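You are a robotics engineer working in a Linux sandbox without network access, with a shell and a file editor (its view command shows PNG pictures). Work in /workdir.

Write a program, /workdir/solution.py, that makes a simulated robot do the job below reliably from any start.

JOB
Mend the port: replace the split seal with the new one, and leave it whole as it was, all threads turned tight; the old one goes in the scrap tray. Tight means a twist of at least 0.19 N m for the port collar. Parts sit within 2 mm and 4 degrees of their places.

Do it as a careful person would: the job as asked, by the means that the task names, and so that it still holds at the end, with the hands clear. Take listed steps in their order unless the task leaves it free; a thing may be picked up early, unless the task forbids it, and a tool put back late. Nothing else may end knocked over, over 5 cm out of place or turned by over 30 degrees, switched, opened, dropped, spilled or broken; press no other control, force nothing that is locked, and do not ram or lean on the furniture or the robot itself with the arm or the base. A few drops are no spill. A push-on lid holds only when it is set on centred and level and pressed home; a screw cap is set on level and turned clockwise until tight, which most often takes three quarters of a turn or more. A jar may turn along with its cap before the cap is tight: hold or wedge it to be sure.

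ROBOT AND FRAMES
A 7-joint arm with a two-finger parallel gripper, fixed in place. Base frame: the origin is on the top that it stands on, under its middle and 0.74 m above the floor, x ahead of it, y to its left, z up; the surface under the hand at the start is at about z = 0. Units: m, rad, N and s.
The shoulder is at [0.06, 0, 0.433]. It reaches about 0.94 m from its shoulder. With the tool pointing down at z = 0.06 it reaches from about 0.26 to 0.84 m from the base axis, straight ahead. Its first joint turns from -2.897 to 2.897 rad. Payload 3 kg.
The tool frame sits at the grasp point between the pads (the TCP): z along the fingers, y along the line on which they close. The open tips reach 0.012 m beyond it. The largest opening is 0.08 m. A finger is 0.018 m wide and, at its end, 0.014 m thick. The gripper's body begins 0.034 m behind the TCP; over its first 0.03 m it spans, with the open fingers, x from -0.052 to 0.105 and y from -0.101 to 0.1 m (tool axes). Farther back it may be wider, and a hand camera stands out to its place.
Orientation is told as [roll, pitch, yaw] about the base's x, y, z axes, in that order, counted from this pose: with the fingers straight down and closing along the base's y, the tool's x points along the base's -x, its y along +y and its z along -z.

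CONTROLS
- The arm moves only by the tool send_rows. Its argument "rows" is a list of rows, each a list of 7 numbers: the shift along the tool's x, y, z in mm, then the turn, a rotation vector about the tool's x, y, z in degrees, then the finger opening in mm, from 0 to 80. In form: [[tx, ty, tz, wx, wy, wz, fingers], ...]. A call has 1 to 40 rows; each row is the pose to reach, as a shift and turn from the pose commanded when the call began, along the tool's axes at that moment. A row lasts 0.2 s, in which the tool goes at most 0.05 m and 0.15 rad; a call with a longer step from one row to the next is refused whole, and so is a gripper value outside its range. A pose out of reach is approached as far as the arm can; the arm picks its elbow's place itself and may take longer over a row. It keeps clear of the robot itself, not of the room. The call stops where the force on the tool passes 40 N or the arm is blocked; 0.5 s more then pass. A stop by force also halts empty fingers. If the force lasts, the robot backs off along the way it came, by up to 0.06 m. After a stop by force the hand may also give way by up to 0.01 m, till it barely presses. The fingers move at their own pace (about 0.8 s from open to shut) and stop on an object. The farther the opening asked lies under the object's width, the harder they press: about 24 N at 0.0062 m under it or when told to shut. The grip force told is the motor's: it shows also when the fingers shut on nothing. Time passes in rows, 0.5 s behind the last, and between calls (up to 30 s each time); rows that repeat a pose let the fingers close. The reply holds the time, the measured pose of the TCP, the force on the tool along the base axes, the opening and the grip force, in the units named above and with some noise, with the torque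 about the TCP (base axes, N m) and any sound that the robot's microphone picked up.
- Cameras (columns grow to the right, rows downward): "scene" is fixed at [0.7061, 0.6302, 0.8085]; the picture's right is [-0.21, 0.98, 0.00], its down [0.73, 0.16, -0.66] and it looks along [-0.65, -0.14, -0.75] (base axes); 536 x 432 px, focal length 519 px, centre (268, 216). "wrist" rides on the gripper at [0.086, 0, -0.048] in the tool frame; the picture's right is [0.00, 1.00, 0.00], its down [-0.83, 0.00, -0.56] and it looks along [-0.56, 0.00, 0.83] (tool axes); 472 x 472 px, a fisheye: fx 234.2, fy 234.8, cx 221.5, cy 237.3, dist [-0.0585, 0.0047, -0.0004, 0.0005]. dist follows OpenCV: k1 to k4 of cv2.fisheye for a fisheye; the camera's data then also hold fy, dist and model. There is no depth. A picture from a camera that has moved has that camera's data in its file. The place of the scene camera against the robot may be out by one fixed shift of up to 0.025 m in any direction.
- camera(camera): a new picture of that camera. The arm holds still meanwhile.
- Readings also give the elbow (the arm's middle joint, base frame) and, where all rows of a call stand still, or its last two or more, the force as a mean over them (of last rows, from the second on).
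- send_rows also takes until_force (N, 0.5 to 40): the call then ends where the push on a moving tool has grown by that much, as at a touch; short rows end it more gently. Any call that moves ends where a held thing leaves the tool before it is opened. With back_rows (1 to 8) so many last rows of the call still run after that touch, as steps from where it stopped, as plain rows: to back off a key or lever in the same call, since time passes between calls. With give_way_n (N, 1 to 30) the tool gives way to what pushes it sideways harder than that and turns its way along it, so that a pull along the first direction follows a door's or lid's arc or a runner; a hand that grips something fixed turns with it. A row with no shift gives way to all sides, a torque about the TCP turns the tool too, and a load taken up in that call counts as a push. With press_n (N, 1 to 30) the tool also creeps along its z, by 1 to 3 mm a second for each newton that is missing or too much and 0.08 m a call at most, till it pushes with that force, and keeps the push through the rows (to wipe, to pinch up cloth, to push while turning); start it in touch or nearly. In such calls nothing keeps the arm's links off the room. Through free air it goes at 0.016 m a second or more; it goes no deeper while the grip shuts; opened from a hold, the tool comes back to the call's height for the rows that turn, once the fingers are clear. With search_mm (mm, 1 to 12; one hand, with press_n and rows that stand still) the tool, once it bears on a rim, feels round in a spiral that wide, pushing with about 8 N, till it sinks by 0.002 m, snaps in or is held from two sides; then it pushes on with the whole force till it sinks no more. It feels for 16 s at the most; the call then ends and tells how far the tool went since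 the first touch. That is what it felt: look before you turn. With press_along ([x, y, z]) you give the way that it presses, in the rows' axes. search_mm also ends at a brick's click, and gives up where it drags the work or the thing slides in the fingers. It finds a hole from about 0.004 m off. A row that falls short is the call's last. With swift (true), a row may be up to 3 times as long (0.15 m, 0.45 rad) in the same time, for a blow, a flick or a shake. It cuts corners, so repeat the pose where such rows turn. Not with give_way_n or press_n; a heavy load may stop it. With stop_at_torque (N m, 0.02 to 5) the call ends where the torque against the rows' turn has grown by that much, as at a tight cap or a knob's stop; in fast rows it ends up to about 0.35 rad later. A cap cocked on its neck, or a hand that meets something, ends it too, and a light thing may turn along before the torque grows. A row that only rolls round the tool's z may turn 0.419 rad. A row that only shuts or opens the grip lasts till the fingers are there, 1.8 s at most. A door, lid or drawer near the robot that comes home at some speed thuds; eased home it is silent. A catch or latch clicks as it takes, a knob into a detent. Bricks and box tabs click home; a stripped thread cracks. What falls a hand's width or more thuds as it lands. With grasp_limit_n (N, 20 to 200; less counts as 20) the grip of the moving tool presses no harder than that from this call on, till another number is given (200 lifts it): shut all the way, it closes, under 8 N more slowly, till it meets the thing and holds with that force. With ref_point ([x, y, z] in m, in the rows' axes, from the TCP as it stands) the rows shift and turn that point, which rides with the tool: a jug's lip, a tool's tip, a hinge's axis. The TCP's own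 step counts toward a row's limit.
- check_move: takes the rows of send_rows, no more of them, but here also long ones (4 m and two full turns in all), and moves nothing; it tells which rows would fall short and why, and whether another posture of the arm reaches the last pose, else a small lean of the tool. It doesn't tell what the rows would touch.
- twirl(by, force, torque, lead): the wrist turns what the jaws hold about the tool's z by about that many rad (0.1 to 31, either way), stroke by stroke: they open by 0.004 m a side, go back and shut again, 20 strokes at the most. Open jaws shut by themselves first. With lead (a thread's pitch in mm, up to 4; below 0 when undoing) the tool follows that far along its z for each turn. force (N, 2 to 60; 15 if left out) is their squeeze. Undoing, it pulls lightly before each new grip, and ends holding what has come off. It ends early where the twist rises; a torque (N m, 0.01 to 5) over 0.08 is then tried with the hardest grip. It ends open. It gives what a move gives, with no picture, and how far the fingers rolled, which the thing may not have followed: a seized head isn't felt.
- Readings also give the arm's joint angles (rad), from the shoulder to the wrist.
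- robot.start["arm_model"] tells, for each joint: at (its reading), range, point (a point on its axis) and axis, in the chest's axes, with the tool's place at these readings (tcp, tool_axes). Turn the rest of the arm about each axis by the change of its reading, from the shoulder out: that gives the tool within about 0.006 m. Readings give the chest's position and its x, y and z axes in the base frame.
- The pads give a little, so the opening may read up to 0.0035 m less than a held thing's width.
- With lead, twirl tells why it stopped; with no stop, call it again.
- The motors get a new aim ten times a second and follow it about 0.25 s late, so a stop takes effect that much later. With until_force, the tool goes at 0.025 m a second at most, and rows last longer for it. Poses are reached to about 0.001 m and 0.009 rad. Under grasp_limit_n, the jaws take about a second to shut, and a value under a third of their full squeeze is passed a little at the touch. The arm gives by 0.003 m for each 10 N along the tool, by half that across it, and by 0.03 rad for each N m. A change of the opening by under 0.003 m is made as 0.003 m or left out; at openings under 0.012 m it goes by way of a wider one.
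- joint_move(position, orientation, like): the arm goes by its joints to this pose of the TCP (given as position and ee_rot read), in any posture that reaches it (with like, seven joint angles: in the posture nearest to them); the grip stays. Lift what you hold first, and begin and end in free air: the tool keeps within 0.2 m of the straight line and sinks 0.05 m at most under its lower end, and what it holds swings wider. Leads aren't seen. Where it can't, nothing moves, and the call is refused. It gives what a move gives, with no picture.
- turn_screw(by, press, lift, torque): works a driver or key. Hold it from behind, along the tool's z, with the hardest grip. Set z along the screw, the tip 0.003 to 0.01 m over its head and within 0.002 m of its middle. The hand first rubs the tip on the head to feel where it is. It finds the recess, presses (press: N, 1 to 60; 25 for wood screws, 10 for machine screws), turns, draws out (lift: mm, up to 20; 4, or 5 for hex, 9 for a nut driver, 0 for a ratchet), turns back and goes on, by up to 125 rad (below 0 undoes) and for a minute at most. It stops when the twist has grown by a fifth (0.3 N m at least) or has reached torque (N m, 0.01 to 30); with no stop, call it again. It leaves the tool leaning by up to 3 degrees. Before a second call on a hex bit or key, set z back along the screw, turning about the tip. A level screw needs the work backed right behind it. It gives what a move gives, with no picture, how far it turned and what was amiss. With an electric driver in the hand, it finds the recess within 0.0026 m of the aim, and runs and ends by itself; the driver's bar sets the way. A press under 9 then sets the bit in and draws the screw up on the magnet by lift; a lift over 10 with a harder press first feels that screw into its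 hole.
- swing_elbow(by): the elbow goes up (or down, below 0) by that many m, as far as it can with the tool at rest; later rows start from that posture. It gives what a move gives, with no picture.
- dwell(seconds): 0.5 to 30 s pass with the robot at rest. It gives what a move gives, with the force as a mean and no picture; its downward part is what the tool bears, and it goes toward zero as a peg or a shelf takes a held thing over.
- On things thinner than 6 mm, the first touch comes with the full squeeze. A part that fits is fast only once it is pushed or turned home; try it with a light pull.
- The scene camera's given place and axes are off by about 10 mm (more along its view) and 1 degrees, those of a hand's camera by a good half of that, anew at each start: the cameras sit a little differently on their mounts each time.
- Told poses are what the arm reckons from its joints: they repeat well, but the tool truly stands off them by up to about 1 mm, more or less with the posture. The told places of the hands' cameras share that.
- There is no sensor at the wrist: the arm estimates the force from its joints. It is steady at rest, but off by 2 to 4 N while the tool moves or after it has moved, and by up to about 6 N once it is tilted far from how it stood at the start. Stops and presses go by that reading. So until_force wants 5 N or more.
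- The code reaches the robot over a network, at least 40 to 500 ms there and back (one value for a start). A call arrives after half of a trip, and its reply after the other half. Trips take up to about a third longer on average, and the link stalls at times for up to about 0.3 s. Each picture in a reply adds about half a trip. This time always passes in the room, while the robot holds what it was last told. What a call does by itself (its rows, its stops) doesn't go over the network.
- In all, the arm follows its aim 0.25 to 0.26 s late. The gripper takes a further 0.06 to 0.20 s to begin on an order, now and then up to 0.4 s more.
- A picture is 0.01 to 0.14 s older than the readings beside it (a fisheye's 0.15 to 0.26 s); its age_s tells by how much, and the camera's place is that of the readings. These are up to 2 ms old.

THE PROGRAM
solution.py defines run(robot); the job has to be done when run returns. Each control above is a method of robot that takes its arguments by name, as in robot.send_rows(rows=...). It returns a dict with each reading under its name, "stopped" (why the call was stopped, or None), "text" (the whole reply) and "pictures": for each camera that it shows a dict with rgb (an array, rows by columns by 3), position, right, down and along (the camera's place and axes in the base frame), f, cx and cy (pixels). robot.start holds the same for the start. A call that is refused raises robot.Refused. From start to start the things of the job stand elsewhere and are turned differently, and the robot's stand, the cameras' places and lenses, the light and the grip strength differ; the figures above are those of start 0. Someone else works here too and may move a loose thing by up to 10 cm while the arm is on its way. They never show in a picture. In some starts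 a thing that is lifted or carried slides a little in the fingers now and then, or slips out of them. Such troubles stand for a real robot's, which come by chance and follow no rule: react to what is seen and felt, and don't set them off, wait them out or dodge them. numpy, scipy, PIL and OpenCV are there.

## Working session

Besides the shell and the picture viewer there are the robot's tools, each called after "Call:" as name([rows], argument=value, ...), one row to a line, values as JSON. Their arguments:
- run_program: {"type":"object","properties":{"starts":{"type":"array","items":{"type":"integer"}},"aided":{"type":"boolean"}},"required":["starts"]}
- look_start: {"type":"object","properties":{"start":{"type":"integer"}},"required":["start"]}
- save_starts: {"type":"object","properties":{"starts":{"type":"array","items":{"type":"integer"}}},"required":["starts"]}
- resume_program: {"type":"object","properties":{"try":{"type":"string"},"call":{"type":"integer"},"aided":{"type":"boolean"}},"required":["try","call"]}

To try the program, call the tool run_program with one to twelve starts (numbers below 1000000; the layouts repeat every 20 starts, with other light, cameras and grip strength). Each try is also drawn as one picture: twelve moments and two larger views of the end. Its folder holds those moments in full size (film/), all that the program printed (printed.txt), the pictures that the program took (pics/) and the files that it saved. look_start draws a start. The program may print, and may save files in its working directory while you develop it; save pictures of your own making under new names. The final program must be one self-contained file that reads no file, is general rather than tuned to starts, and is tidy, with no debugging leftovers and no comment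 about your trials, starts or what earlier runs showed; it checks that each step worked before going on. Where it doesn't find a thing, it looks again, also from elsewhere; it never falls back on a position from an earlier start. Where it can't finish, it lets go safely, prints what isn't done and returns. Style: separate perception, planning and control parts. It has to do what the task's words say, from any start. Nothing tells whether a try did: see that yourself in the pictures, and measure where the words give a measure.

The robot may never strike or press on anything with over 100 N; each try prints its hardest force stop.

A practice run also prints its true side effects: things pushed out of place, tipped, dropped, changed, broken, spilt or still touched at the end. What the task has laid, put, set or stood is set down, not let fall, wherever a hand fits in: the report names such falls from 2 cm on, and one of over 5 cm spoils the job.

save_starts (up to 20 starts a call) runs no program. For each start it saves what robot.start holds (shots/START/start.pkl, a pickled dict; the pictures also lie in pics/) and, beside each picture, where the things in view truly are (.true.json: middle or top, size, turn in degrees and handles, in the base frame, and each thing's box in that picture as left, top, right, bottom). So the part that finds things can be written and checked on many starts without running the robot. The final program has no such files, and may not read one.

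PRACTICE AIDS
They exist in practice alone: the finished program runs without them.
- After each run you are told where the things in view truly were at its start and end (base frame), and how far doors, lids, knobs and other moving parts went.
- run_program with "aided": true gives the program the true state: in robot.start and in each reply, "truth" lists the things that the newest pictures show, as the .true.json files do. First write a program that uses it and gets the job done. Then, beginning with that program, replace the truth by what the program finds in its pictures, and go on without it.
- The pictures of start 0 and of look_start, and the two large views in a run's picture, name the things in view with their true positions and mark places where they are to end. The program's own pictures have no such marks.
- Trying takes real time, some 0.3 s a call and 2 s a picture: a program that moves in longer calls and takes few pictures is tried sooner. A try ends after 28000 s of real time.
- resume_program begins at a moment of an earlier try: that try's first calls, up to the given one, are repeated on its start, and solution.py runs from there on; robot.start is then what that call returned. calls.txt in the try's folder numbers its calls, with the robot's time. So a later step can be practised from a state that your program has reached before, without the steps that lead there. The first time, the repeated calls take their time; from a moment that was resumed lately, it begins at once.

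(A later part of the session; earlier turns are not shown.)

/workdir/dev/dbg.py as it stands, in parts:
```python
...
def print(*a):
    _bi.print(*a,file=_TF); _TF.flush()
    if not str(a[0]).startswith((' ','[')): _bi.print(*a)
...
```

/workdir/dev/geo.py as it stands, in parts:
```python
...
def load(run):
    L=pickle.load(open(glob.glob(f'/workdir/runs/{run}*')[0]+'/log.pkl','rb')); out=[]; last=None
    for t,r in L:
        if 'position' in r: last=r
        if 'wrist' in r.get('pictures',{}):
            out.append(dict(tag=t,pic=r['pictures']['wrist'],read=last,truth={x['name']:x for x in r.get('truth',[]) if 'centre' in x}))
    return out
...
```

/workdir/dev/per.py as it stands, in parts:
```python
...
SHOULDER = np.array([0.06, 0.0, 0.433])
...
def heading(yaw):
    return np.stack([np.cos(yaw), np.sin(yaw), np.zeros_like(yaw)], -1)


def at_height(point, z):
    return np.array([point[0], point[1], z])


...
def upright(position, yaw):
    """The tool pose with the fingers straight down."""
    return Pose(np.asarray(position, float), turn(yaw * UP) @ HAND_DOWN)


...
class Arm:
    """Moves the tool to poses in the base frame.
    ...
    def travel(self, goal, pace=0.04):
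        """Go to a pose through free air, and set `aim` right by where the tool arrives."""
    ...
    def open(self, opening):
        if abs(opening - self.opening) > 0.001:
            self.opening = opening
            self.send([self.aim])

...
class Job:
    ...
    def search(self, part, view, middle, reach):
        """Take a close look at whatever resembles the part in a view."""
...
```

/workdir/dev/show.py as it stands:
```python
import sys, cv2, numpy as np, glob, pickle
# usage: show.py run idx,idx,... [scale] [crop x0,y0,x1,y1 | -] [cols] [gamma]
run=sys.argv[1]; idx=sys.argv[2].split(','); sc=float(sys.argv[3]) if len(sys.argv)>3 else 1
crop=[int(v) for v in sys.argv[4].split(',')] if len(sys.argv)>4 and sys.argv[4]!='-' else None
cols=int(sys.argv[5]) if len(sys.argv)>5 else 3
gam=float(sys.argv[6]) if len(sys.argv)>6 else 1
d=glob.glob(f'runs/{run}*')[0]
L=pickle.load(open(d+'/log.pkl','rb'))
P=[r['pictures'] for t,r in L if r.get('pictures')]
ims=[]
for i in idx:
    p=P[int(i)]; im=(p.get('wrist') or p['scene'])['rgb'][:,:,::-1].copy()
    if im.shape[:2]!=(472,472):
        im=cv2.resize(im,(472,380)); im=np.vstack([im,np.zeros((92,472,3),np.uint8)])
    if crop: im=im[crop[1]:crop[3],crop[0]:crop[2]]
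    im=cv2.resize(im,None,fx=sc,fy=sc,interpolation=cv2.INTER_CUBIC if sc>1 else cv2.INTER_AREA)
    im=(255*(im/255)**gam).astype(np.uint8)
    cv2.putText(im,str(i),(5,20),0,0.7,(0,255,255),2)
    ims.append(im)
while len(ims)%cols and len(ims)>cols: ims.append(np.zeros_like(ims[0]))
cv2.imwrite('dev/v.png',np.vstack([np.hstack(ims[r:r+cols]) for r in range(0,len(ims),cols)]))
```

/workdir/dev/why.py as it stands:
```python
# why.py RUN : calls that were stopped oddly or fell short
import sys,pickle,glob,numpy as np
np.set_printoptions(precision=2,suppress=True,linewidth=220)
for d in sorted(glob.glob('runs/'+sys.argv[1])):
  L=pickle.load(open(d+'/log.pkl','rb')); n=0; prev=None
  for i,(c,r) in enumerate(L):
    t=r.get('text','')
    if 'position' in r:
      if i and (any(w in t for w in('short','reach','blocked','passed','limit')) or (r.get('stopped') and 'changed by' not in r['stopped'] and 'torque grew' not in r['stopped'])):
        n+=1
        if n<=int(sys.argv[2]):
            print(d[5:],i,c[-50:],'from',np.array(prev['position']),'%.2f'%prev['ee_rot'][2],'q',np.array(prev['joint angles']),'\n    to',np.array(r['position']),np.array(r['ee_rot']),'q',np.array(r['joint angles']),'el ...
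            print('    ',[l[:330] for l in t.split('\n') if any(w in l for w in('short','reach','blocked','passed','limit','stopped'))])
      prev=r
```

View /workdir/dev/v.png

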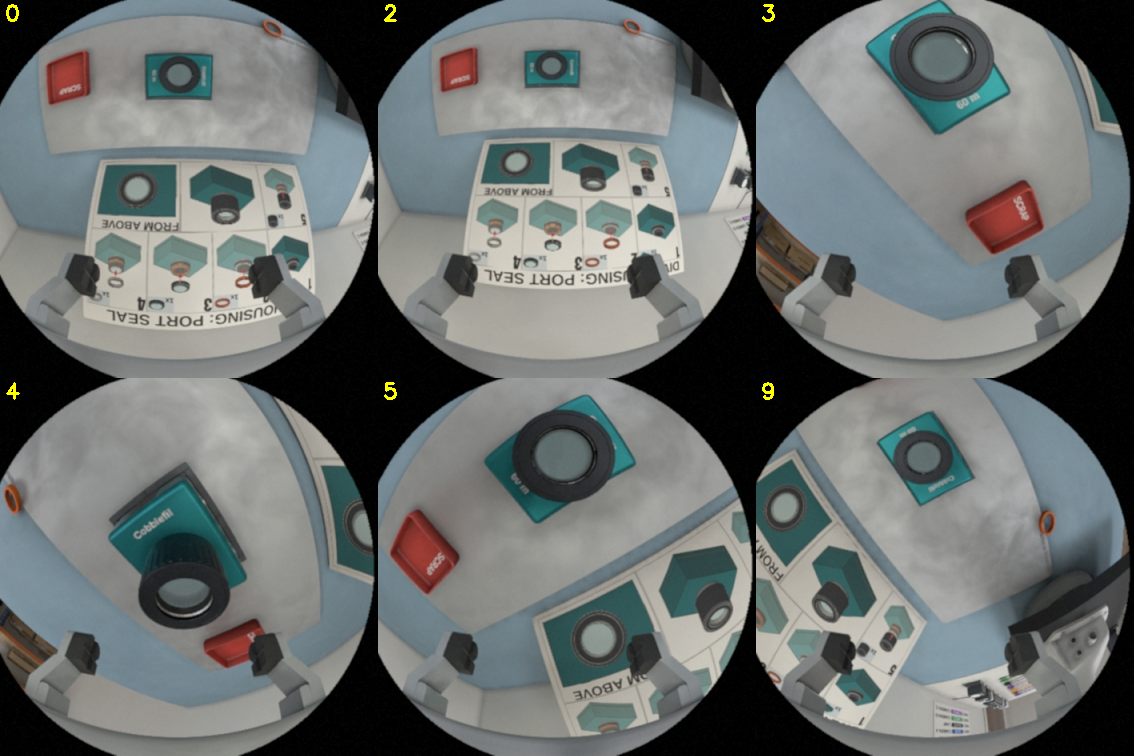

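```bash
cd /workdir
cat > solution.py <<'EOF'
import numpy as np
np.set_printoptions(precision=2,suppress=True,linewidth=200)
def run(robot):
    for i in range(32):
        r=robot.send_rows(rows=[[0,0,0.4,0,0,0,26]])
        t=[x for x in r.get('truth',[]) if x['name']=='new seal']
        print(i,np.array(r['position'])*1e3,r['contact_force'],r['stopped'],t and t[0]['centre'],[l for l in r['text'].split('\n') if 'heard' in l or 'sound' in l])
        if r['stopped'] or r['contact_force'][2]>32: break
EOF
```

```text
(no output)
```

Call:
resume_program(try="025_start11", call=250, aided=true)

```text
start 11: the program ran to its end; ended at 412 s after 32 calls; force stops 0; side effects: port seal is still touched; picture: runs/026_start11/film.png
truly, at the start (base frame, m): new seal middle [0.022, 0.354, 0.012], turned 18.0 degrees; port window middle [0.163, 0.573, 0.076], turned 45.0 degrees; silver pressure ring middle [0.163, 0.573, 0.085], turned 45.0 degrees; port collar middle [0.163, 0.573, 0.076], turned 45.0 degrees; scrap tray top [0.322, 0.697, 0.012], turned 45.0 degrees; teal dive housing middle [0.163, 0.573, 0.039], turned 45.0 degrees; housing repair board middle [0.159, 0.576, 0.008], turned 45.0 degrees; scrap tray middle [0.322, 0.697, 0.019], turned 45.0 degrees; housing port leaflet middle [-0.024, 0.745, 0.133], turned 43.0 degrees
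truly, at the end (base frame, m): new seal middle [0.163, 0.574, 0.068], turned 21.0 degrees; port window middle [0.213, 0.512, 0.015], turned -44.0 degrees; silver pressure ring middle [0.238, 0.648, 0.012], turned 75.0 degrees; port collar middle [0.076, 0.486, 0.026], turned 153.0 degrees; split seal middle [0.323, 0.697, 0.016], turned 83.0 degrees; scrap tray top [0.322, 0.697, 0.012], turned 45.0 degrees; teal dive housing middle [0.163, 0.573, 0.039], turned 45.0 degrees; housing repair board middle [0.159, 0.576, 0.008], turned 45.0 degrees; scrap tray middle [0.322, 0.697, 0.019], turned 45.0 degrees; housing port leaflet middle [-0.024, 0.745, 0.133], turned 43.0 degrees
0 [163.2 572.5  87.9] [1.7, -2.3, 0.3] None [0.164, 0.574, 0.071] []
1 [163.2 572.5  87.8] [1.7, -2.8, 2.5] None [0.164, 0.574, 0.071] []
2 [163.2 572.6  87.8] [1.8, -2.8, 2.5] None [0.164, 0.574, 0.071] []
3 [163.3 572.6  87.7] [1.7, -3.6, 4.8] None [0.164, 0.574, 0.071] []
4 [163.3 572.6  87.7] [1.8, -3.6, 5.0] None [0.164, 0.574, 0.071] []
5 [163.3 572.6  87.7] [1.7, -3.5, 5.0] None [0.164, 0.574, 0.071] []
6 [163.3 572.7  87.6] [1.6, -4.5, 7.4] None [0.164, 0.574, 0.071] []
7 [163.2 572.7  87.6] [1.6, -4.5, 7.4] None [0.164, 0.574, 0.071] []
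8 [163.2 572.7  87.5] [1.5, -4.4, 7.4] None [0.164, 0.574, 0.071] []
9 [163.1 572.7  87.3] [1.4, -5.4, 9.6] None [0.164, 0.574, 0.07] []
10 [163.  572.5  87.3] [1.2, -5.4, 9.5] None [0.164, 0.574, 0.07] []
11 [162.9 572.5  87.1] [1.1, -5.5, 9.2] None [0.164, 0.573, 0.07] []
12 [163.  572.4  86.6] [-0.2, -4.8, 5.0] None [0.164, 0.573, 0.07] []
13 [163.3 572.4  85.2] [1.4, -4.8, 7.6] None [0.164, 0.573, 0.069] []
14 [163.3 572.4  85.2] [1.5, -4.9, 7.5] None [0.164, 0.574, 0.069] []
15 [163.3 572.5  85.1] [1.3, -5.9, 9.8] None [0.164, 0.574, 0.069] []
16 [163.2 572.5  85.1] [1.3, -5.7, 9.6] None [0.164, 0.574, 0.069] []
17 [163.2 572.5  85. ] [1.3, -5.6, 9.5] None [0.164, 0.574, 0.069] []
18 [163.1 572.6  84.7] [1.2, -6.5, 11.6] None [0.164, 0.574, 0.069] []
19 [163.2 572.5  84.6] [1.1, -6.2, 11.4] None [0.164, 0.574, 0.068] []
20 [163.1 572.6  84.4] [1.1, -6.0, 10.9] None [0.163, 0.574, 0.068] []
21 [163.1 572.6  84.2] [-0.6, -7.5, 12.4] None [0.163, 0.574, 0.068] []
22 [163.2 572.6  84.1] [-0.8, -5.9, 14.0] None [0.163, 0.574, 0.068] []
23 [163.2 572.6  84.1] [-0.7, -5.8, 14.0] None [0.163, 0.574, 0.068] []
24 [163.2 572.6  84.1] [-0.7, -5.7, 13.9] None [0.163, 0.574, 0.068] []
25 [163.2 572.6  84.1] [-0.9, -6.8, 16.6] None [0.163, 0.574, 0.068] []
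26 [163.2 572.6  84.1] [-0.9, -6.9, 16.7] None [0.163, 0.574, 0.068] []
27 [163.2 572.7  84.1] [-1.0, -6.9, 16.7] None [0.163, 0.574, 0.068] []
28 [163.1 572.9  83.9] [-1.0, -8.0, 19.1] None [0.163, 0.574, 0.068] []
29 [163.1 572.9  83.9] [-1.1, -7.9, 19.1] None [0.163, 0.574, 0.068] []
30 [163.1 572.9  83.9] [-1.2, -8.9, 21.4] None [0.163, 0.574, 0.068] []
31 [163.  572.9  83.9] [-1.2, -9.0, 21.6] None [0.163, 0.574, 0.068] []
```

```bash
cd /workdir && cat > dev/elbow.py <<'EOF'
import sys,pickle,glob,numpy as np
np.set_printoptions(precision=2,suppress=True,linewidth=220)
for d in sorted(glob.glob('runs/'+sys.argv[1])):
  L=pickle.load(open(d+'/log.pkl','rb')); A=[]
  for i,(c,r) in enumerate(L):
    if 'position' in r:
        p=np.array(r['position'])-[.06,0,0]; e=np.array(r['elbow'])-[.06,0,0]; b=np.arctan2(p[1],p[0])
        A.append([i,np.hypot(*p[:2]),p[2],(r['ee_rot'][2]-b-.785+np.pi)%(2*np.pi)-np.pi,-e[0]*np.sin(b)+e[1]*np.cos(b),e[2],r['joint angles'][3]])
  A=np.array(A); k=abs(A[:,4]).argmax()
  print(d[5:],'side: min %.2f max %.2f'%(A[:,4].min(),A[:,4].max()),'worst',A[k],'q4max %.2f'%A[:,6].max())
  if len(sys.argv)>2: print(A[:int(sys.argv[2])][[0]+[j for j in range(1,int(sys.argv[2])) if abs(A[j,1:4]-A[j-1,1:4]).max()>.02]])
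EOF
python3 dev/elbow.py '025_*'; python3 dev/elbow.py '025_start3' 100
cat > solution.py <<'EOF'
import numpy as np, pickle, re
from scipy.spatial.transform import Rotation as Rot
np.set_printoptions(precision=2,suppress=True,linewidth=200)
D=np.diag([-1.,1,-1])
def rz(a): return Rot.from_rotvec([0,0,a]).as_matrix()
def run(robot):
    log=[]
    def pose(r): return np.array(r['position']),Rot.from_euler('xyz',r['ee_rot']).as_matrix()@D
    def rows(r,poses):
        p0,R0=pose(r); return [[*((p-p0)@R0*1e3),*Rot.from_matrix(R0.T@R).as_rotvec(degrees=True),80] for p,R in poses]
    r=robot.start
    # look at the room
    p,R=pose(r)
    for yaw,lean in ((0,0.9),(-0.8,0.9),(0.8,0.9)):
        r=robot.joint_move(position=[0.2,-0.42,0.33],orientation=[0,-lean,yaw]); print(r['position'],r['ee_rot'],r['joint angles'],r['stopped'])
        robot.dwell(seconds=0.5); log.append(('look',robot.camera(camera='wrist')))
    b=-1.57
    for rel in (0,0.785,1.57,2.36,3.14,-0.785,-1.57):
        r=robot.joint_move(position=[0.06,-0.42,0.25],orientation=[0,0,b+rel],like=[b,0,0,2.5,0,0.65,-rel]); print('rel',rel,r['joint angles'])
        for z in (0.03,0.06,0.09,0.12,0.16,0.22,0.3,0.36):
            rr=np.arange(0.40,0.155,-0.01)
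            c=robot.check_move(rows=rows(r,[(np.array([0.06,-x,z]),rz(b+rel)@D) for x in rr]))
            m=re.search(r'row (\d+): ([^;]*);',c['text'])
            print('  z',z,(round(rr[int(m.group(1))-1],2),m.group(2)) if m else c['text'][:100])
    print(c)
    pickle.dump(log,open('log.pkl','wb'))
EOF
```

```text
025_start0 side: min -0.17 max 0.00 worst [456.     0.41   0.36   2.11  -0.17   0.71   2.58] q4max 2.91
025_start1 side: min -0.11 max 0.10 worst [29.    0.49  0.13  1.57 -0.11  0.66  2.33] q4max 2.92
025_start10 side: min -0.14 max 0.08 worst [79.    0.4   0.36  1.4  -0.14  0.73  2.61] q4max 2.98
025_start11 side: min -0.17 max 0.00 worst [35.    0.33  0.22  0.96 -0.17  0.71  2.86] q4max 2.86
025_start13 side: min -0.08 max 0.16 worst [37.    0.28  0.22  1.31  0.16  0.72  3.03] q4max 3.03
025_start14 side: min -0.07 max 0.16 worst [40.    0.27  0.2   1.21  0.16  0.71  3.03] q4max 3.03
025_start2 side: min -0.05 max 0.32 worst [235.     0.26   0.02   1.18   0.32   0.47   2.72] q4max 3.04
025_start3 side: min -0.10 max 0.28 worst [265.     0.38   0.06   1.79   0.28   0.54   2.51] q4max 3.00
025_start5 side: min -0.16 max 0.06 worst [178.     0.5    0.08   2.26  -0.16   0.6    2.21] q4max 2.85
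025_start7 side: min -0.13 max 0.15 worst [42.    0.29  0.33  0.79  0.15  0.69  2.94] q4max 2.94
025_start8 side: min -0.08 max 0.27 worst [236.     0.3    0.02  -2.14   0.27   0.55   2.59] q4max 2.86
025_start9 side: min -0.08 max 0.30 worst [40.    0.41  0.36  0.88  0.3   0.56  2.5 ] q4max 3.04
025_start3 side: min -0.10 max 0.28 worst [265.     0.38   0.06   1.79   0.28   0.54   2.51] q4max 3.00
[[  0.     0.41   0.36  -1.07   0.     0.76   2.6 ]
 [  4.     0.58   0.36  -1.09  -0.     0.73   2.05]
 [  7.     0.56   0.36  -1.47  -0.     0.74   2.12]
 [  8.     0.56   0.15  -1.46  -0.     0.67   2.17]
 [ 11.     0.49   0.15  -1.57  -0.     0.69   2.4 ]
 [ 16.     0.56   0.15  -0.1   -0.06   0.66   2.16]
 [ 19.     0.49   0.15   0.    -0.05   0.69   2.39]
 [ 20.     0.5    0.13   0.    -0.05   0.68   2.36]
 [ 24.     0.44   0.15   1.44  -0.09   0.7    2.53]
 [ 27.     0.5    0.15   1.57  -0.1    0.68   2.35]
 [ 31.     0.49   0.22   1.57  -0.08   0.71   2.4 ]
 [ 32.     0.45   0.22   1.28  -0.05   0.73   2.57]
 [ 36.     0.45   0.2    1.29  -0.07   0.72   2.54]
 [ 39.     0.3    0.2    1.03   0.08   0.75   3.  ]
 [ 40.     0.3    0.11   1.04   0.18   0.67   2.77]
 [ 43.     0.33   0.11   1.3    0.2    0.65   2.7 ]
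 [ 44.     0.33   0.06   1.3    0.23   0.6    2.6 ]
 [ 47.     0.33   0.14   1.3    0.19   0.68   2.75]
 [ 48.     0.43   0.14   1.58   0.21   0.63   2.47]
 [ 51.     0.5    0.13   1.7    0.21   0.6    2.27]
 [ 59.     0.5    0.12   0.1    0.24   0.57   2.24]
 [ 60.     0.5    0.12  -1.5    0.25   0.55   2.24]
 [ 62.     0.5    0.09  -1.5    0.25   0.53   2.2 ]
 [ 64.     0.5    0.09   1.5    0.24   0.55   2.2 ]
 [ 66.     0.5    0.09  -1.51   0.25   0.53   2.2 ]
 [ 68.     0.5    0.09   1.5    0.24   0.55   2.2 ]
 [ 70.     0.5    0.09  -1.5    0.25   0.52   2.2 ]
 [ 72.     0.5    0.09   1.5    0.24   0.55   2.2 ]
 [ 74.     0.5    0.09  -1.51   0.25   0.53   2.2 ]
 [ 76.     0.5    0.09   1.5    0.24   0.55   2.2 ]
 [ 78.     0.5    0.09  -1.5    0.25   0.53   2.2 ]
 [ 80.     0.5    0.09   1.51   0.24   0.55   2.2 ]
 [ 82.     0.5    0.09  -1.5    0.26   0.53   2.21]
 [ 84.     0.5    0.09   1.5    0.24   0.55   2.2 ]
 [ 86.     0.5    0.09  -1.51   0.25   0.52   2.21]
 [ 88.     0.5    0.09   1.5    0.24   0.55   2.21]
 [ 94.     0.5    0.13   1.5    0.24   0.57   2.25]
 [ 95.     0.38   0.13   1.32   0.24   0.62   2.59]
 [ 96.     0.39   0.06   1.32   0.26   0.56   2.47]
 [ 97.     0.39   0.03   1.32   0.26   0.54   2.43]
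 [ 99.     0.38   0.06   1.32   0.26   0.56   2.48]
 [101.     0.39   0.11   1.32   0.25   0.6    2.56]
 [102.     0.35   0.11   1.1    0.23   0.63   2.65]
 [105.     0.38   0.11   1.32   0.25   0.6    2.56]
 [106.     0.38   0.08   1.32   0.25   0.58   2.52]
 [109.     0.38   0.14   1.32   0.24   0.63   2.61]
 [110.     0.45   0.15   1.29   0.24   0.6    2.42]
 [113.     0.5    0.14   1.44   0.23   0.59   2.27]]
```

Call:
run_program(starts=[9], aided=true)

```text
start 9: the program ran to its end; ended at 35 s after 72 calls; force stops 0; side effects: none; picture: runs/027_start9/film.png
truly, at the start (base frame, m): new seal middle [0.015, -0.253, 0.01], turned -35.0 degrees; port window middle [0.14, -0.42, 0.076], turned -90.0 degrees; silver pressure ring middle [0.14, -0.42, 0.085], turned -90.0 degrees; port collar middle [0.14, -0.42, 0.076], turned -90.0 degrees; scrap tray top [0.115, -0.62, 0.012], turned -90.0 degrees; housing port leaflet middle [0.393, -0.366, 0.133], turned -91.0 degrees; teal dive housing middle [0.14, -0.42, 0.039], turned -90.0 degrees; housing repair board middle [0.145, -0.42, 0.008], turned -90.0 degrees; scrap tray middle [0.115, -0.62, 0.019], turned -90.0 degrees
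truly, at the end (base frame, m): new seal middle [0.015, -0.253, 0.01], turned -35.0 degrees; port window middle [0.14, -0.42, 0.076], turned -90.0 degrees; silver pressure ring middle [0.14, -0.42, 0.085], turned -90.0 degrees; port collar middle [0.14, -0.42, 0.076], turned -90.0 degrees; scrap tray top [0.115, -0.62, 0.012], turned -90.0 degrees; teal dive housing middle [0.14, -0.42, 0.039], turned -90.0 degrees; housing repair board middle [0.145, -0.42, 0.008], turned -90.0 degrees; scrap tray middle [0.115, -0.62, 0.019], turned -90.0 degrees; housing port leaflet middle [0.393, -0.366, 0.133], turned -91.0 degrees
'joint 2, 4 at its end (1 is at the shoulder)')
rel -1.57 [-1.401, -0.031, -0.171, 2.66, -0.014, 0.515, 1.58]
  z 0.03 (np.float64(0.22), "the arm would meet the robot's body")
  z 0.06 (np.float64(0.22), "the arm would meet the robot's body")
  z 0.09 (np.float64(0.18), "the arm would meet the robot's body")
  z 0.12 (np.float64(0.2), 'joint 4, 6 at its end (1 is at the shoulder)')
  z 0.16 (np.float64(0.23), 'joint 4 at its end (1 is at the shoulder)')
  z 0.22 (np.float64(0.26), 'joint 4 at its end (1 is at the shoulder)')
  z 0.3 (np.float64(0.24), 'joint 2, 4 at its end (1 is at the shoulder)')
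  z 0.36 (np.float64(0.2), 'joint 2, 4 at its end (1 is at the shoulder)')
{'stopped': None, 'text': 'would fall short: row 21, 22, 23, 24, 25 (row 21: joint 2, 4 at its end (1 is at the shoulder); short by 0.012 m and 0.0 rad; no clear posture reaches the last pose from here; it does with the tool turned by [0.524, 0.0, 0.0] rad about the base axes)', 'would fall short': 'row 21, 22, 23, 24, 25 (row 21: joint 2, 4 at its end (1 is at the shoulder); short by 0.012 m and 0.0 rad; no clear posture reaches the last pose from here; it does with the tool turned by [0.524, 0.0, 0.0] rad about the base axes)', 'truth': [{'name': 'new seal', 'centre': [0.015, -0.253, 0.01], 'size': [0.04, 0.04, 0.008], 'yaw': -35.0, 'tilt': 20, 'foot_top_z': [-0.003, 0.023]}, {'name': 'port window', 'centre': [0.14, -0.42, 0.076], 'size': [0.04, 0.04, 0.014], 'yaw': -90.0, 'tilt': 0, 'foot_top_z': [0.069, 0.083]}, {'name': 'silver pressure ring', 'centre': [0.14, -0.42, 0.085], 'size': [0.04, 0.04, 0.008], 'yaw': -90.0, 'tilt': 0, 'foot_top_z': [0.081, 0.089]}, {'name': 'port collar', 'centre': [0.14, -0.42, 0.076], 'size': [0.051, 0.051, 0.035], 'yaw': -90.0, 'tilt': 0, 'foot_top_z': [0.058, 0.093]}, {'name': 'scrap tray', 'top': [0.115, -0.62, 0.012], 'size': [0.084, 0.084], 'yaw': -90.0}, {'name': 'teal dive housing', 'centre': [0.14, -0.42, 0.039], 'size': [0.096, 0.07, 0.061], 'yaw': -90.0, 'tilt': 0, 'foot_top_z': [0.008, 0.069]}, {'name': 'housing repair board', 'centre': [0.145, -0.42, 0.008], 'size': [0.57, 0.25, 0.015], 'yaw': -90.0, 'tilt': 0, 'foot_top_z': [0.0, 0.015]}, {'name': 'scrap tray', 'centre': [0.115, -0.62, 0.019], 'size': [0.09, 0.09, 0.022], 'yaw': -90.0, 'tilt': 0, 'foot_top_z': [0.008, 0.03]}, {'name': 'housing port leaflet', 'centre': [0.393, -0.366, 0.133], 'size': [0.42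, 0.193, 0.265], 'yaw': -91.0, 'tilt': 0, 'foot_top_z': [0.0, 0.265]}], 'pictures': {}}
```

```bash
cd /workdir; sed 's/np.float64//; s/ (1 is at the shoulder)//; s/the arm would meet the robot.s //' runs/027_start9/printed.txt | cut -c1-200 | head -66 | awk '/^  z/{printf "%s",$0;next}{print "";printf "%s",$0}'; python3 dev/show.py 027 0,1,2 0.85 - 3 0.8
```

```text
[0.2002, -0.4197, 0.33] [-0.004, -0.895, 0.001] [-1.393, -0.096, -0.129, 2.566, 1.131, 1.023, -2.328] None
[0.2001, -0.4199, 0.3298] [0.004, -0.904, -0.803] [-1.59, -0.264, 0.344, 2.737, 2.04, 0.466, -2.309] None
[0.1999, -0.4202, 0.3299] [0.002, -0.899, 0.794] [-1.257, 0.194, -0.269, 2.157, 0.653, 1.536, -2.616] None
rel 0 [-1.232, -0.035, -0.342, 2.66, -0.023, 0.517, 0.017]  z 0.03 ((0.23), "body")  z 0.06 ((0.2), 'joint 4, 6 at its end')  z 0.09 ((0.21), 'joint 4, 6 at its end')  z 0.12 ((0.2), 'joint 4, 6 at its end')  z 0.16 ((0.23), 'joint 4 at its end')  z 0.22 ((0.27), "body")  z 0.3 ((0.24), 'joint 2, 4 at its end')  z 0.36 ((0.21), "body")
rel 0.785 [-1.196, -0.033, -0.377, 2.66, -0.031, 0.517, -0.763]  z 0.03 ((0.22), 'joint 6 at its end')  z 0.06 ((0.2), 'joint 4, 6 at its end')  z 0.09 ((0.17), "body")  z 0.12 ((0.16), "body")  z 0.16 ((0.23), 'joint 4 at its end')  z 0.22 ((0.27), "body")  z 0.3 ((0.24), 'joint 2, 4 at its end')  z 0.36 ((0.2), 'joint 2, 4 at its end')
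rel 1.57 [-1.513, -0.031, -0.059, 2.66, 0.0, 0.517, -1.576]  z 0.03 ((0.23), "body")  z 0.06 ((0.22), "body")  z 0.09 ((0.19), "body")  z 0.12 ((0.2), 'joint 4, 6 at its end')  z 0.16 ((0.23), 'joint 4 at its end')  z 0.22 ((0.26), 'joint 4 at its end')  z 0.3 ((0.24), 'joint 2, 4 at its end')  z 0.36 ((0.2), 'joint 2, 4 at its end')
rel 2.36 [-1.466, -0.031, -0.105, 2.662, -0.009, 0.515, -2.356]  z 0.03 ((0.22), 'joint 6 at its end')  z 0.06 ((0.2), 'joint 4, 6 at its end')  z 0.09 ((0.17), "body")  z 0.12 ((0.16), "body")  z 0.16 ((0.23), 'joint 4 at its end')  z 0.22 ((0.27), "body")  z 0.3 ((0.24), 'joint 2, 4 at its end')  z 0.36 ((0.2), 'joint 2, 4 at its end')
rel 3.14 [-1.424, -0.031, -0.148, 2.663, -0.016, 0.511, -3.128]  z 0.03 ((0.18), "body")  z 0.06 every row is in reach  z 0.09 every row is in reach  z 0.12 every row is in reach  z 0.16 ((0.28), 'joint 4 at its end')  z 0.22 ((0.27), "body")  z 0.3 ((0.26), 'joint 4, 7 at its end')  z 0.36 ((0.23), 'joint 4, 7 at its end')
rel -0.785 [-1.403, -0.031, -0.168, 2.662, -0.016, 0.515, 0.796]  z 0.03 ((0.22), 'joint 6 at its end')  z 0.06 ((0.2), 'joint 4, 6 at its end')  z 0.09 ((0.17), "body")  z 0.12 ((0.17), "body")  z 0.16 ((0.23), 'joint 4 at its end')  z 0.22 ((0.25), 'joint 4 at its end')  z 0.3 ((0.24), 'joint 2, 4 at its end')  z 0.36 ((0.2), 'joint 2, 4 at its end')
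rel -1.57 [-1.401, -0.031, -0.171, 2.66, -0.014, 0.515, 1.58]  z 0.03 ((0.22), "body")  z 0.06 ((0.22), "body")  z 0.09 ((0.18), "body")  z 0.12 ((0.2), 'joint 4, 6 at its end')  z 0.16 ((0.23), 'joint 4 at its end')  z 0.22 ((0.26), 'joint 4 at its end')  z 0.3 ((0.24), 'joint 2, 4 at its end')  z 0.36 ((0.2), 'joint 2, 4 at its end')
```

View /workdir/dev/v.png

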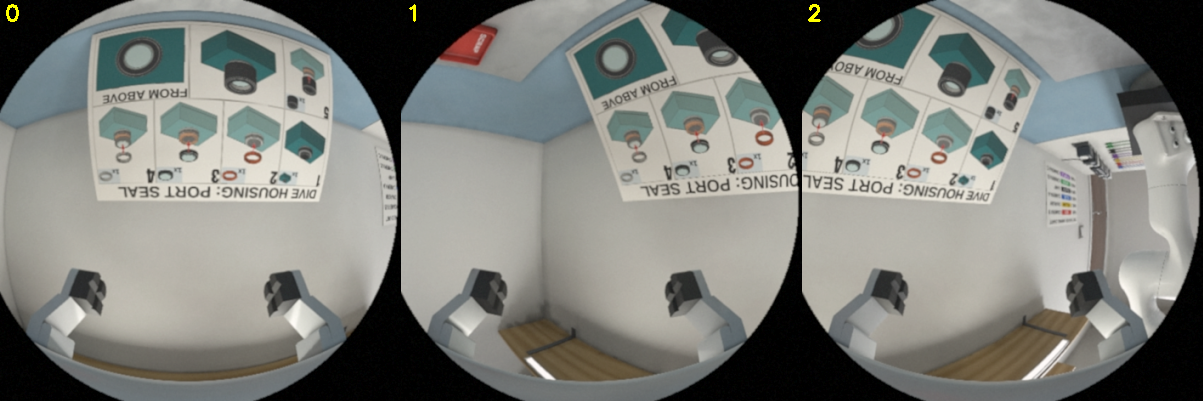

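```bash
cd /workdir && python3 - <<'EOF'
import sys,pickle,glob,numpy as np
np.set_printoptions(precision=2,suppress=True,linewidth=220)
for run,a,b in (('025_start8',30,52),('025_start8',222,246),('025_start3',34,50),('025_start7',33,52),('025_start2',205,216)):
  L=pickle.load(open('runs/'+run+'/log.pkl','rb')); print(run); last=None
  for i,(c,r) in enumerate(L):
    if 'position' in r and a<=i<=b and r['call']=='send_rows':
        p=np.array(r['position'])-[.06,0,0]; e=np.array(r['elbow'])-[.06,0,0]; be=np.arctan2(p[1],p[0])
        print(i,'r%.2f z%.2f rel%.2f side%.2f'%(np.hypot(*p[:2]),p[2],(r['ee_rot'][2]-be-.785+np.pi)%(2*np.pi)-np.pi,-e[0]*np.sin(be)+e[1]*np.cos(be)),np.array(r['joint angles']),'n',len(r['args']['rows']))
EOF
python3 dev/show.py 027 1,2 2.5 100,330,400,472 1 0.7
```

```text
025_start8
31 r0.48 z0.22 rel1.57 side-0.06 [-0.33  0.26  0.69  2.44 -0.34  0.52 -2.12] n 3
32 r0.42 z0.22 rel1.58 side-0.02 [-0.35  0.09  0.85  2.67 -0.16  0.43 -2.24] n 2
35 r0.43 z0.22 rel1.59 side-0.03 [-0.34  0.13  0.82  2.62 -0.22  0.45 -2.21] n 1
36 r0.43 z0.20 rel1.58 side-0.05 [-0.3   0.2   0.74  2.62 -0.36  0.4  -2.11] n 1
39 r0.43 z0.33 rel1.59 side0.06 [-0.29 -0.28  0.81  2.57  0.29  0.78 -2.58] n 3
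40 r0.43 z0.33 rel1.58 side0.07 [-0.28 -0.28  0.81  2.57  0.28  0.79 -2.57] n 1
41 r0.43 z0.33 rel1.58 side0.06 [-0.28 -0.28  0.81  2.57  0.29  0.78 -2.58] n 1
44 r0.32 z0.33 rel0.22 side0.19 [ 0.25 -0.84  0.92  2.85  0.76  1.03 -1.58] n 6
45 r0.32 z0.11 rel0.22 side0.13 [-1.13 -0.46  2.54  2.72  1.46  0.26 -2.09] n 5
48 r0.29 z0.11 rel1.02 side0.16 [-1.18 -0.49  2.39  2.79  1.66  0.34 -3.01] n 4
49 r0.29 z0.06 rel1.01 side0.22 [-1.2  -0.75  2.46  2.68  1.9   0.48 -3.14] n 2
52 r0.29 z0.14 rel1.02 side0.14 [-1.05 -0.38  2.23  2.86  1.44  0.31 -2.83] n 2
025_start8
224 r0.30 z0.12 rel-2.10 side0.26 [-1.03 -0.82  2.03  2.8   1.7   0.72  0.23] n 11
225 r0.30 z0.11 rel-2.10 side0.26 [-1.06 -0.85  2.08  2.78  1.74  0.73  0.21] n 1
228 r0.29 z0.11 rel-2.13 side0.22 [-0.89 -0.69  2.17  2.8   1.72  0.56  0.18] n 2
229 r0.29 z0.06 rel-2.13 side0.26 [-1.   -0.88  2.33  2.7   1.92  0.64  0.08] n 2
232 r0.30 z0.06 rel-2.14 side0.26 [-1.01 -0.89  2.33  2.66  1.88  0.64  0.11] n 1
233 r0.30 z0.05 rel-2.14 side0.26 [-1.02 -0.92  2.35  2.64  1.91  0.65  0.09] n 1
234 r0.30 z0.04 rel-2.14 side0.26 [-1.04 -0.96  2.37  2.62  1.95  0.66  0.08] n 2
235 r0.30 z0.02 rel-2.14 side0.27 [-1.06 -1.    2.4   2.59  1.99  0.67  0.06] n 8
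236 r0.30 z0.02 rel-2.14 side0.27 [-1.05 -1.    2.4   2.59  1.99  0.67  0.08] n 2
237 r0.30 z0.04 rel-2.15 side0.26 [-1.04 -0.94  2.38  2.62  1.94  0.64  0.09] n 3
238 r0.30 z0.12 rel-2.14 side0.22 [-0.86 -0.66  2.11  2.79  1.62  0.55  0.27] n 4
239 r0.55 z0.12 rel-1.57 side0.23 [-1.8  -1.1   2.08  2.06  1.32  0.93  0.01] n 14
242 r0.51 z0.12 rel-1.72 side0.24 [-1.58 -1.03  2.09  2.21  1.35  0.87  0.1 ] n 4
243 r0.51 z0.10 rel-1.72 side0.24 [-1.62 -1.07  2.14  2.17  1.4   0.84  0.08] n 2
246 r0.51 z0.08 rel-1.72 side0.24 [-1.64 -1.09  2.17  2.16  1.43  0.83  0.07] n 10
025_start3
35 r0.45 z0.22 rel1.29 side-0.05 [-0.39  0.2   0.88  2.56 -0.34  0.48 -1.83] n 1
36 r0.45 z0.20 rel1.29 side-0.07 [-0.32  0.27  0.79  2.54 -0.47  0.45 -1.74] n 1
39 r0.30 z0.20 rel1.03 side0.08 [ 0.19 -0.25  1.1   3.    0.74  0.34 -2.32] n 6
40 r0.30 z0.11 rel1.04 side0.18 [-0.87 -0.55  2.33  2.77  1.64  0.39 -3.  ] n 2
43 r0.33 z0.11 rel1.30 side0.20 [-1.07 -0.65  2.23  2.7   1.57  0.5  -3.17] n 2
44 r0.33 z0.06 rel1.30 side0.23 [-1.17 -0.84  2.37  2.6   1.79  0.56 -3.31] n 2
47 r0.33 z0.14 rel1.30 side0.19 [-0.98 -0.56  2.12  2.75  1.41  0.48 -3.06] n 2
48 r0.43 z0.14 rel1.58 side0.21 [-1.4  -0.78  2.11  2.47  1.29  0.68 -3.24] n 4
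025_start7
35 r0.49 z0.22 rel1.41 side-0.04 [ 0.11  0.25  0.55  2.43 -0.27  0.51 -2.  ] n 1
36 r0.49 z0.20 rel1.41 side-0.05 [ 0.14  0.3   0.51  2.43 -0.33  0.47 -1.96] n 1
39 r0.49 z0.33 rel1.41 side0.01 [ 0.04 -0.04  0.65  2.39  0.04  0.78 -2.22] n 3
42 r0.29 z0.33 rel0.79 side0.15 [ 0.7  -0.83  0.7   2.94  0.6   0.99 -2.02] n 7
43 r0.29 z0.11 rel0.79 side-0.07 [ 0.89  0.36  0.1   2.78 -1.47  0.04 -0.42] n 5
46 r0.30 z0.13 rel0.79 side-0.06 [ 0.81  0.27  0.21  2.86 -1.21  0.06 -0.67] n 1
47 r0.31 z0.13 rel1.11 side-0.06 [ 0.49  0.27  0.24  2.84 -1.04  0.07 -1.12] n 3
48 r0.31 z0.06 rel1.11 side-0.05 [ 0.8   0.58 -0.08  2.55 -1.87 -0.04 -0.27] n 2
51 r0.31 z0.14 rel1.11 side-0.05 [ 0.49  0.23  0.26  2.87 -0.91  0.07 -1.23] n 2
52 r0.49 z0.14 rel1.40 side-0.08 [ 0.14  0.51  0.47  2.37 -0.61  0.39 -1.75] n 5
025_start2
206 r0.34 z0.09 rel-0.81 side0.20 [-1.99 -0.7   2.37  2.62  1.61  0.47 -1.11] n 3
209 r0.34 z0.10 rel-0.81 side0.19 [-1.95 -0.64  2.32  2.66  1.54  0.46 -1.06] n 3
210 r0.34 z0.12 rel-0.81 side0.18 [-1.9  -0.58  2.25  2.69  1.45  0.45 -1.  ] n 1
211 r0.30 z0.12 rel-0.34 side0.21 [-2.18 -0.62  2.15  2.79  1.62  0.5  -1.55] n 7
214 r0.23 z0.12 rel1.99 side0.30 [-1.61 -1.44  2.08  3.03  2.07  1.38 -3.64] n 17
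215 r0.27 z0.12 rel1.18 side0.31 [-1.14 -1.14  1.98  2.9   1.85  1.06 -2.99] n 8
216 r0.27 z0.04 rel1.18 side0.32 [-1.31 -1.26  2.24  2.77  2.1   1.04 -3.06] n 3
```

View /workdir/dev/v.png

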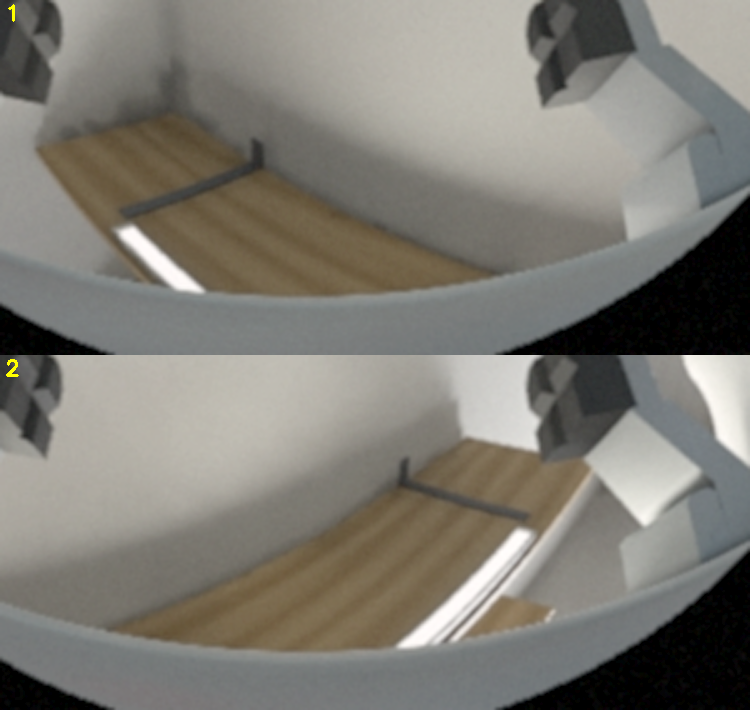

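```bash
cd /workdir && python3 - <<'EOF'
import sys; sys.path.insert(0,'dev')
import pickle,numpy as np,cv2
np.set_printoptions(precision=3,suppress=True)
L=pickle.load(open('runs/027_start9/log.pkl','rb')); P=[r['pictures']['wrist'] for t,r in L]
def ray(p,u,v):
    K=np.array([[p['f'],0,p['cx']],[0,p['fy'],p['cy']],[0,0,1]]); q=cv2.fisheye.undistortPoints(np.array([[[u,v]]],float),K,np.array(p['dist']))[0,0]
    return np.array(p['position']),np.array([p['right'],p['down'],p['along']]).T@[*q,1]
def hit(o,d,k,c): return o+d*(c-o[k])/d[k]
w=hit(*ray(P[1],(541-401)/.85,143/.85),2,0); print('corner',w)
s=hit(*ray(P[1],100+172/2.5,330+114/2.5),0,w[0]); print('shelf at wall',s)
print('front',hit(*ray(P[1],100+38/2.5,330+150/2.5),2,s[2]),hit(*ray(P[1],100+130/2.5,330+272/2.5),2,s[2]),hit(*ray(P[2],100+440/2.5,330+(645-355)/2.5),2,s[2]))
EOF
cat dev/per.py > solution.py; cat >> solution.py <<'EOF'

np.set_printoptions(precision=2,suppress=True,linewidth=200)
def run(robot):
    arm=Arm(robot)
    def show(t):
        r=arm.reading; p=np.array(r['position'])-[.06,0,0]; e=np.array(r['elbow'])-[.06,0,0]; be=np.arctan2(p[1],p[0])
        print(t,'t%.0f r%.3f z%.3f rel%.2f side%.2f'%(r['time_s'],np.hypot(*p[:2]),p[2],(r['ee_rot'][2]-be-.785+np.pi)%(2*np.pi)-np.pi,-e[0]*np.sin(be)+e[1]*np.cos(be)),np.array(r['joint angles']),'off',(arm.pose.position-arm.aim.position)*1e3,r['stopped'] or '')
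    def go(r,b,z,rel):
        try: arm.travel(upright(at_height(SHOULDER+r*heading(np.float64(b)),z),b+.785+rel))
        except Setback as s: print(s)
        show('go')
    def up():
        arm.reading=robot.swing_elbow(by=0.3); show('UP'); print('     ',arm.reading['text'].split('\n')[0][:150])
    go(.45,.3,.35,1.6); go(.45,.3,.13,1.6); up(); go(.29,.6,.13,1.0); go(.29,.6,.05,1.0); up(); go(.29,.6,.05,-2); up(); go(.29,.6,.13,-2); go(.5,.3,.13,-1.5); up()
    go(.5,.3,.13,1.6); go(.43,.3,.22,1.6); go(.32,.5,.3,.2); go(.32,.5,.11,.2); go(.29,.5,.06,1); up(); go(.29,.5,.12,1); go(.45,.3,.13,1); up(); up()
    go(.3,.1,.13,1); go(.3,.1,.07,1); go(.24,.0,.07,0); go(.24,0,.04,0); go(.24,0,.04,2); up(); go(.24,0,.04,-2); up(); go(.24,0,.08,-2); go(.35,0,.08,-2); go(.35,0,.3,0)
EOF
```

```text
corner [ 0.517 -1.027  0.   ]
shelf at wall [ 0.517 -1.02   0.74 ]
front [ 0.299 -1.011  0.74 ] [ 0.289 -0.747  0.74 ] [ 0.305 -0.132  0.74 ]
```

Call:
run_program(starts=[3], aided=true)

```text
start 3: the program ran to its end; ended at 65 s after 33 calls; force stops 0; side effects: none; picture: runs/028_start3/film.png
truly, at the start (base frame, m): new seal middle [0.291, 0.237, 0.012], turned 168.0 degrees; port window middle [0.52, 0.19, 0.076], turned 0.0 degrees; silver pressure ring middle [0.52, 0.19, 0.085], turned 0.0 degrees; port collar middle [0.52, 0.19, 0.076], turned 0.0 degrees; scrap tray top [0.72, 0.165, 0.012], turned 0.0 degrees; teal dive housing middle [0.52, 0.19, 0.039], turned 0.0 degrees; housing repair board middle [0.52, 0.195, 0.008], turned 0.0 degrees; scrap tray middle [0.72, 0.165, 0.019], turned 0.0 degrees; housing port leaflet middle [0.458, 0.461, 0.133], turned -2.0 degrees
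truly, at the end (base frame, m): new seal middle [0.291, 0.237, 0.012], turned 168.0 degrees; port window middle [0.52, 0.19, 0.076], turned 0.0 degrees; silver pressure ring middle [0.52, 0.19, 0.085], turned 0.0 degrees; port collar middle [0.52, 0.19, 0.076], turned 0.0 degrees; scrap tray top [0.72, 0.165, 0.012], turned 0.0 degrees; teal dive housing middle [0.52, 0.19, 0.039], turned 0.0 degrees; housing repair board middle [0.52, 0.195, 0.008], turned 0.0 degrees
 ] off [0. 0. 0.] 
UP t21 r0.500 z0.129 rel-1.50 side0.02 [ 0.43  0.47 -0.11  2.36  0.16  0.31  0.6 ] off [-0.6  0.5  0. ] 
      time_s: 21.3
go t26 r0.500 z0.130 rel1.59 side-0.09 [-0.26  0.54  0.47  2.33 -0.65  0.39 -1.92] off [-0.46  0.56  0.06] 
go t28 r0.430 z0.220 rel1.59 side-0.03 [-0.57  0.12  0.83  2.63 -0.21  0.43 -2.23] off [-0.18 -0.04 -0.3 ] 
go t30 r0.320 z0.301 rel0.20 side0.14 [-0.17 -0.64  0.8   2.91  0.63  0.81 -1.43] off [ 0.22 -0.01  0.42] 
go t33 r0.320 z0.110 rel0.20 side-0.09 [-0.08  0.38  0.29  2.75 -1.33  0.11  0.03] off [-0.14 -0.01 -0.12] 
go t35 r0.290 z0.060 rel1.00 side-0.11 [-0.02  0.59  0.21  2.61 -1.97  0.12 -0.17] off [-0.36  0.28  0.06] 
UP t36 r0.290 z0.060 rel1.00 side-0.11 [-0.02  0.58  0.2   2.61 -1.97  0.12 -0.17] off [-0.46  0.18  0.16] 
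      time_s: 35.5
go t36 r0.290 z0.121 rel1.00 side-0.07 [-0.02  0.31  0.2   2.83 -1.39  0.06 -0.72] off [-0.36  0.22  0.42] 
go t38 r0.451 z0.129 rel1.00 side-0.09 [-0.32  0.47  0.49  2.48 -0.73  0.33 -1.25] off [ 0.24  0.31 -0.42] 
UP t39 r0.450 z0.130 rel1.00 side-0.07 [-0.2   0.44  0.39  2.49 -0.61  0.29 -1.33] off [ 0.04 -0.19 -0.22] 
      time_s: 39.0
UP t40 r0.450 z0.129 rel1.00 side-0.03 [ 0.07  0.41  0.18  2.52 -0.3   0.24 -1.57] off [ 0.04  0.01 -0.32] 
      time_s: 40.2
go t42 r0.299 z0.130 rel1.00 side-0.01 [ 0.09  0.22 -0.1   2.96 -0.4  -0.05 -1.49] off [-0.36  0.03  0.24] 
go t43 r0.300 z0.070 rel1.00 side0.01 [ 0.2   0.52 -0.18  2.86 -0.38 -0.24 -1.48] off [ 0.18 -0.27 -0.18] 
go t45 r0.240 z0.070 rel-0.00 side-0.01 [-0.04  0.55  0.06  3.02  0.09 -0.42 -0.85] off [ 0.    0.   -0.12] 
go t46 r0.240 z0.040 rel0.00 side-0.01 [-0.05  0.7   0.06  2.95  0.07 -0.51 -0.85] off [0.06 0.   0.12] 
go t49 r0.240 z0.040 rel2.01 side0.04 [ 0.26  0.73 -0.3   2.93 -0.41 -0.53 -2.41] off [ 0.06 -0.12 -0.12] 
UP t50 r0.240 z0.040 rel2.01 side0.02 [ 0.13  0.7  -0.16  2.94 -0.22 -0.51 -2.59] off [ 0.16 -0.02 -0.02] 
      time_s: 50.5
go t58 r0.240 z0.040 rel-2.00 side-0.07 [-0.39  0.77  0.44  2.91  0.58 -0.58  0.65] off [ 0.06 -0.48  0.06] 
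UP t59 r0.240 z0.040 rel-2.00 side-0.00 [-0.02  0.7   0.02  2.95  0.03 -0.51  1.19] off [-0.04 -0.08  0.16] 
      time_s: 59.1
go t60 r0.239 z0.080 rel-2.00 side-0.02 [-0.19  0.51  0.25  3.04  0.31 -0.41  0.96] off [-0.36  0.06 -0.06] 
go t62 r0.350 z0.080 rel-2.00 side0.01 [ 0.02  0.47  0.07  2.75  0.4  -0.08  0.9 ] off [ 0.06 -0.06 -0.18] 
go t65 r0.350 z0.300 rel0.00 side-0.02 [ 0.13 -0.39 -0.15  2.85 -0.09  0.67 -0.73] off [0.06 0.24 0.  ]
```

```bash
cd /workdir && cat runs/028_start3/printed.txt | cut -c1-170 | head -28
```

```text
go t5 r0.450 z0.350 rel1.60 side-0.01 [ 0.56 -0.18 -0.26  2.5  -0.06  0.82 -2.34] off [ 0.06  0.43 -0.06] 
go t6 r0.451 z0.130 rel1.60 side0.03 [ 0.5   0.4  -0.15  2.52  0.27  0.23 -2.58] off [ 0.42 -0.17  0.  ] 
UP t7 r0.450 z0.130 rel1.60 side0.03 [ 0.5   0.4  -0.15  2.52  0.27  0.23 -2.58] off [ 0.02 -0.17  0.4 ] 
      time_s: 7.2
go t9 r0.290 z0.131 rel1.00 side0.01 [ 0.63  0.21  0.11  2.98  0.48 -0.06 -2.13] off [-0.33  0.15  0.42] 
go t10 r0.290 z0.050 rel1.00 side-0.02 [ 0.42  0.62  0.27  2.84  0.49 -0.34 -2.21] off [-0.09  0.03 -0.12] 
UP t11 r0.290 z0.050 rel1.00 side-0.02 [ 0.42  0.62  0.27  2.84  0.49 -0.34 -2.21] off [-0.29 -0.37 -0.12] 
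      time_s: 11.0
go t16 r0.290 z0.050 rel-2.00 side-0.08 [ 0.14  0.74  0.59  2.75  1.02 -0.46  0.25] off [ 0.03 -0.09  0.  ] 
UP t18 r0.290 z0.050 rel-2.00 side-0.02 [ 0.48  0.61  0.19  2.85  0.34 -0.33  0.92] off [ 0.03 -0.09  0.2 ] 
      time_s: 17.5
go t19 r0.290 z0.130 rel-2.00 side0.01 [ 0.61  0.21  0.12  2.99  0.43 -0.06  0.91] off [-0.33  0.15  0.12] 
go t20 r0.500 z0.129 rel-1.49 side0.02 [ 0.43  0.48 -0.11  2.36  0.15  0.32  0.6 ] off [0. 0. 0.] 
UP t21 r0.500 z0.129 rel-1.50 side0.02 [ 0.43  0.47 -0.11  2.36  0.16  0.31  0.6 ] off [-0.6  0.5  0. ] 
      time_s: 21.3
go t26 r0.500 z0.130 rel1.59 side-0.09 [-0.26  0.54  0.47  2.33 -0.65  0.39 -1.92] off [-0.46  0.56  0.06] 
go t28 r0.430 z0.220 rel1.59 side-0.03 [-0.57  0.12  0.83  2.63 -0.21  0.43 -2.23] off [-0.18 -0.04 -0.3 ] 
go t30 r0.320 z0.301 rel0.20 side0.14 [-0.17 -0.64  0.8   2.91  0.63  0.81 -1.43] off [ 0.22 -0.01  0.42] 
go t33 r0.320 z0.110 rel0.20 side-0.09 [-0.08  0.38  0.29  2.75 -1.33  0.11  0.03] off [-0.14 -0.01 -0.12] 
go t35 r0.290 z0.060 rel1.00 side-0.11 [-0.02  0.59  0.21  2.61 -1.97  0.12 -0.17] off [-0.36  0.28  0.06] 
UP t36 r0.290 z0.060 rel1.00 side-0.11 [-0.02  0.58  0.2   2.61 -1.97  0.12 -0.17] off [-0.46  0.18  0.16] 
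      time_s: 35.5
go t36 r0.290 z0.121 rel1.00 side-0.07 [-0.02  0.31  0.2   2.83 -1.39  0.06 -0.72] off [-0.36  0.22  0.42] 
go t38 r0.451 z0.129 rel1.00 side-0.09 [-0.32  0.47  0.49  2.48 -0.73  0.33 -1.25] off [ 0.24  0.31 -0.42] 
UP t39 r0.450 z0.130 rel1.00 side-0.07 [-0.2   0.44  0.39  2.49 -0.61  0.29 -1.33] off [ 0.04 -0.19 -0.22] 
      time_s: 39.0
UP t40 r0.450 z0.129 rel1.00 side-0.03 [ 0.07  0.41  0.18  2.52 -0.3   0.24 -1.57] off [ 0.04  0.01 -0.32] 
      time_s: 40.2
```

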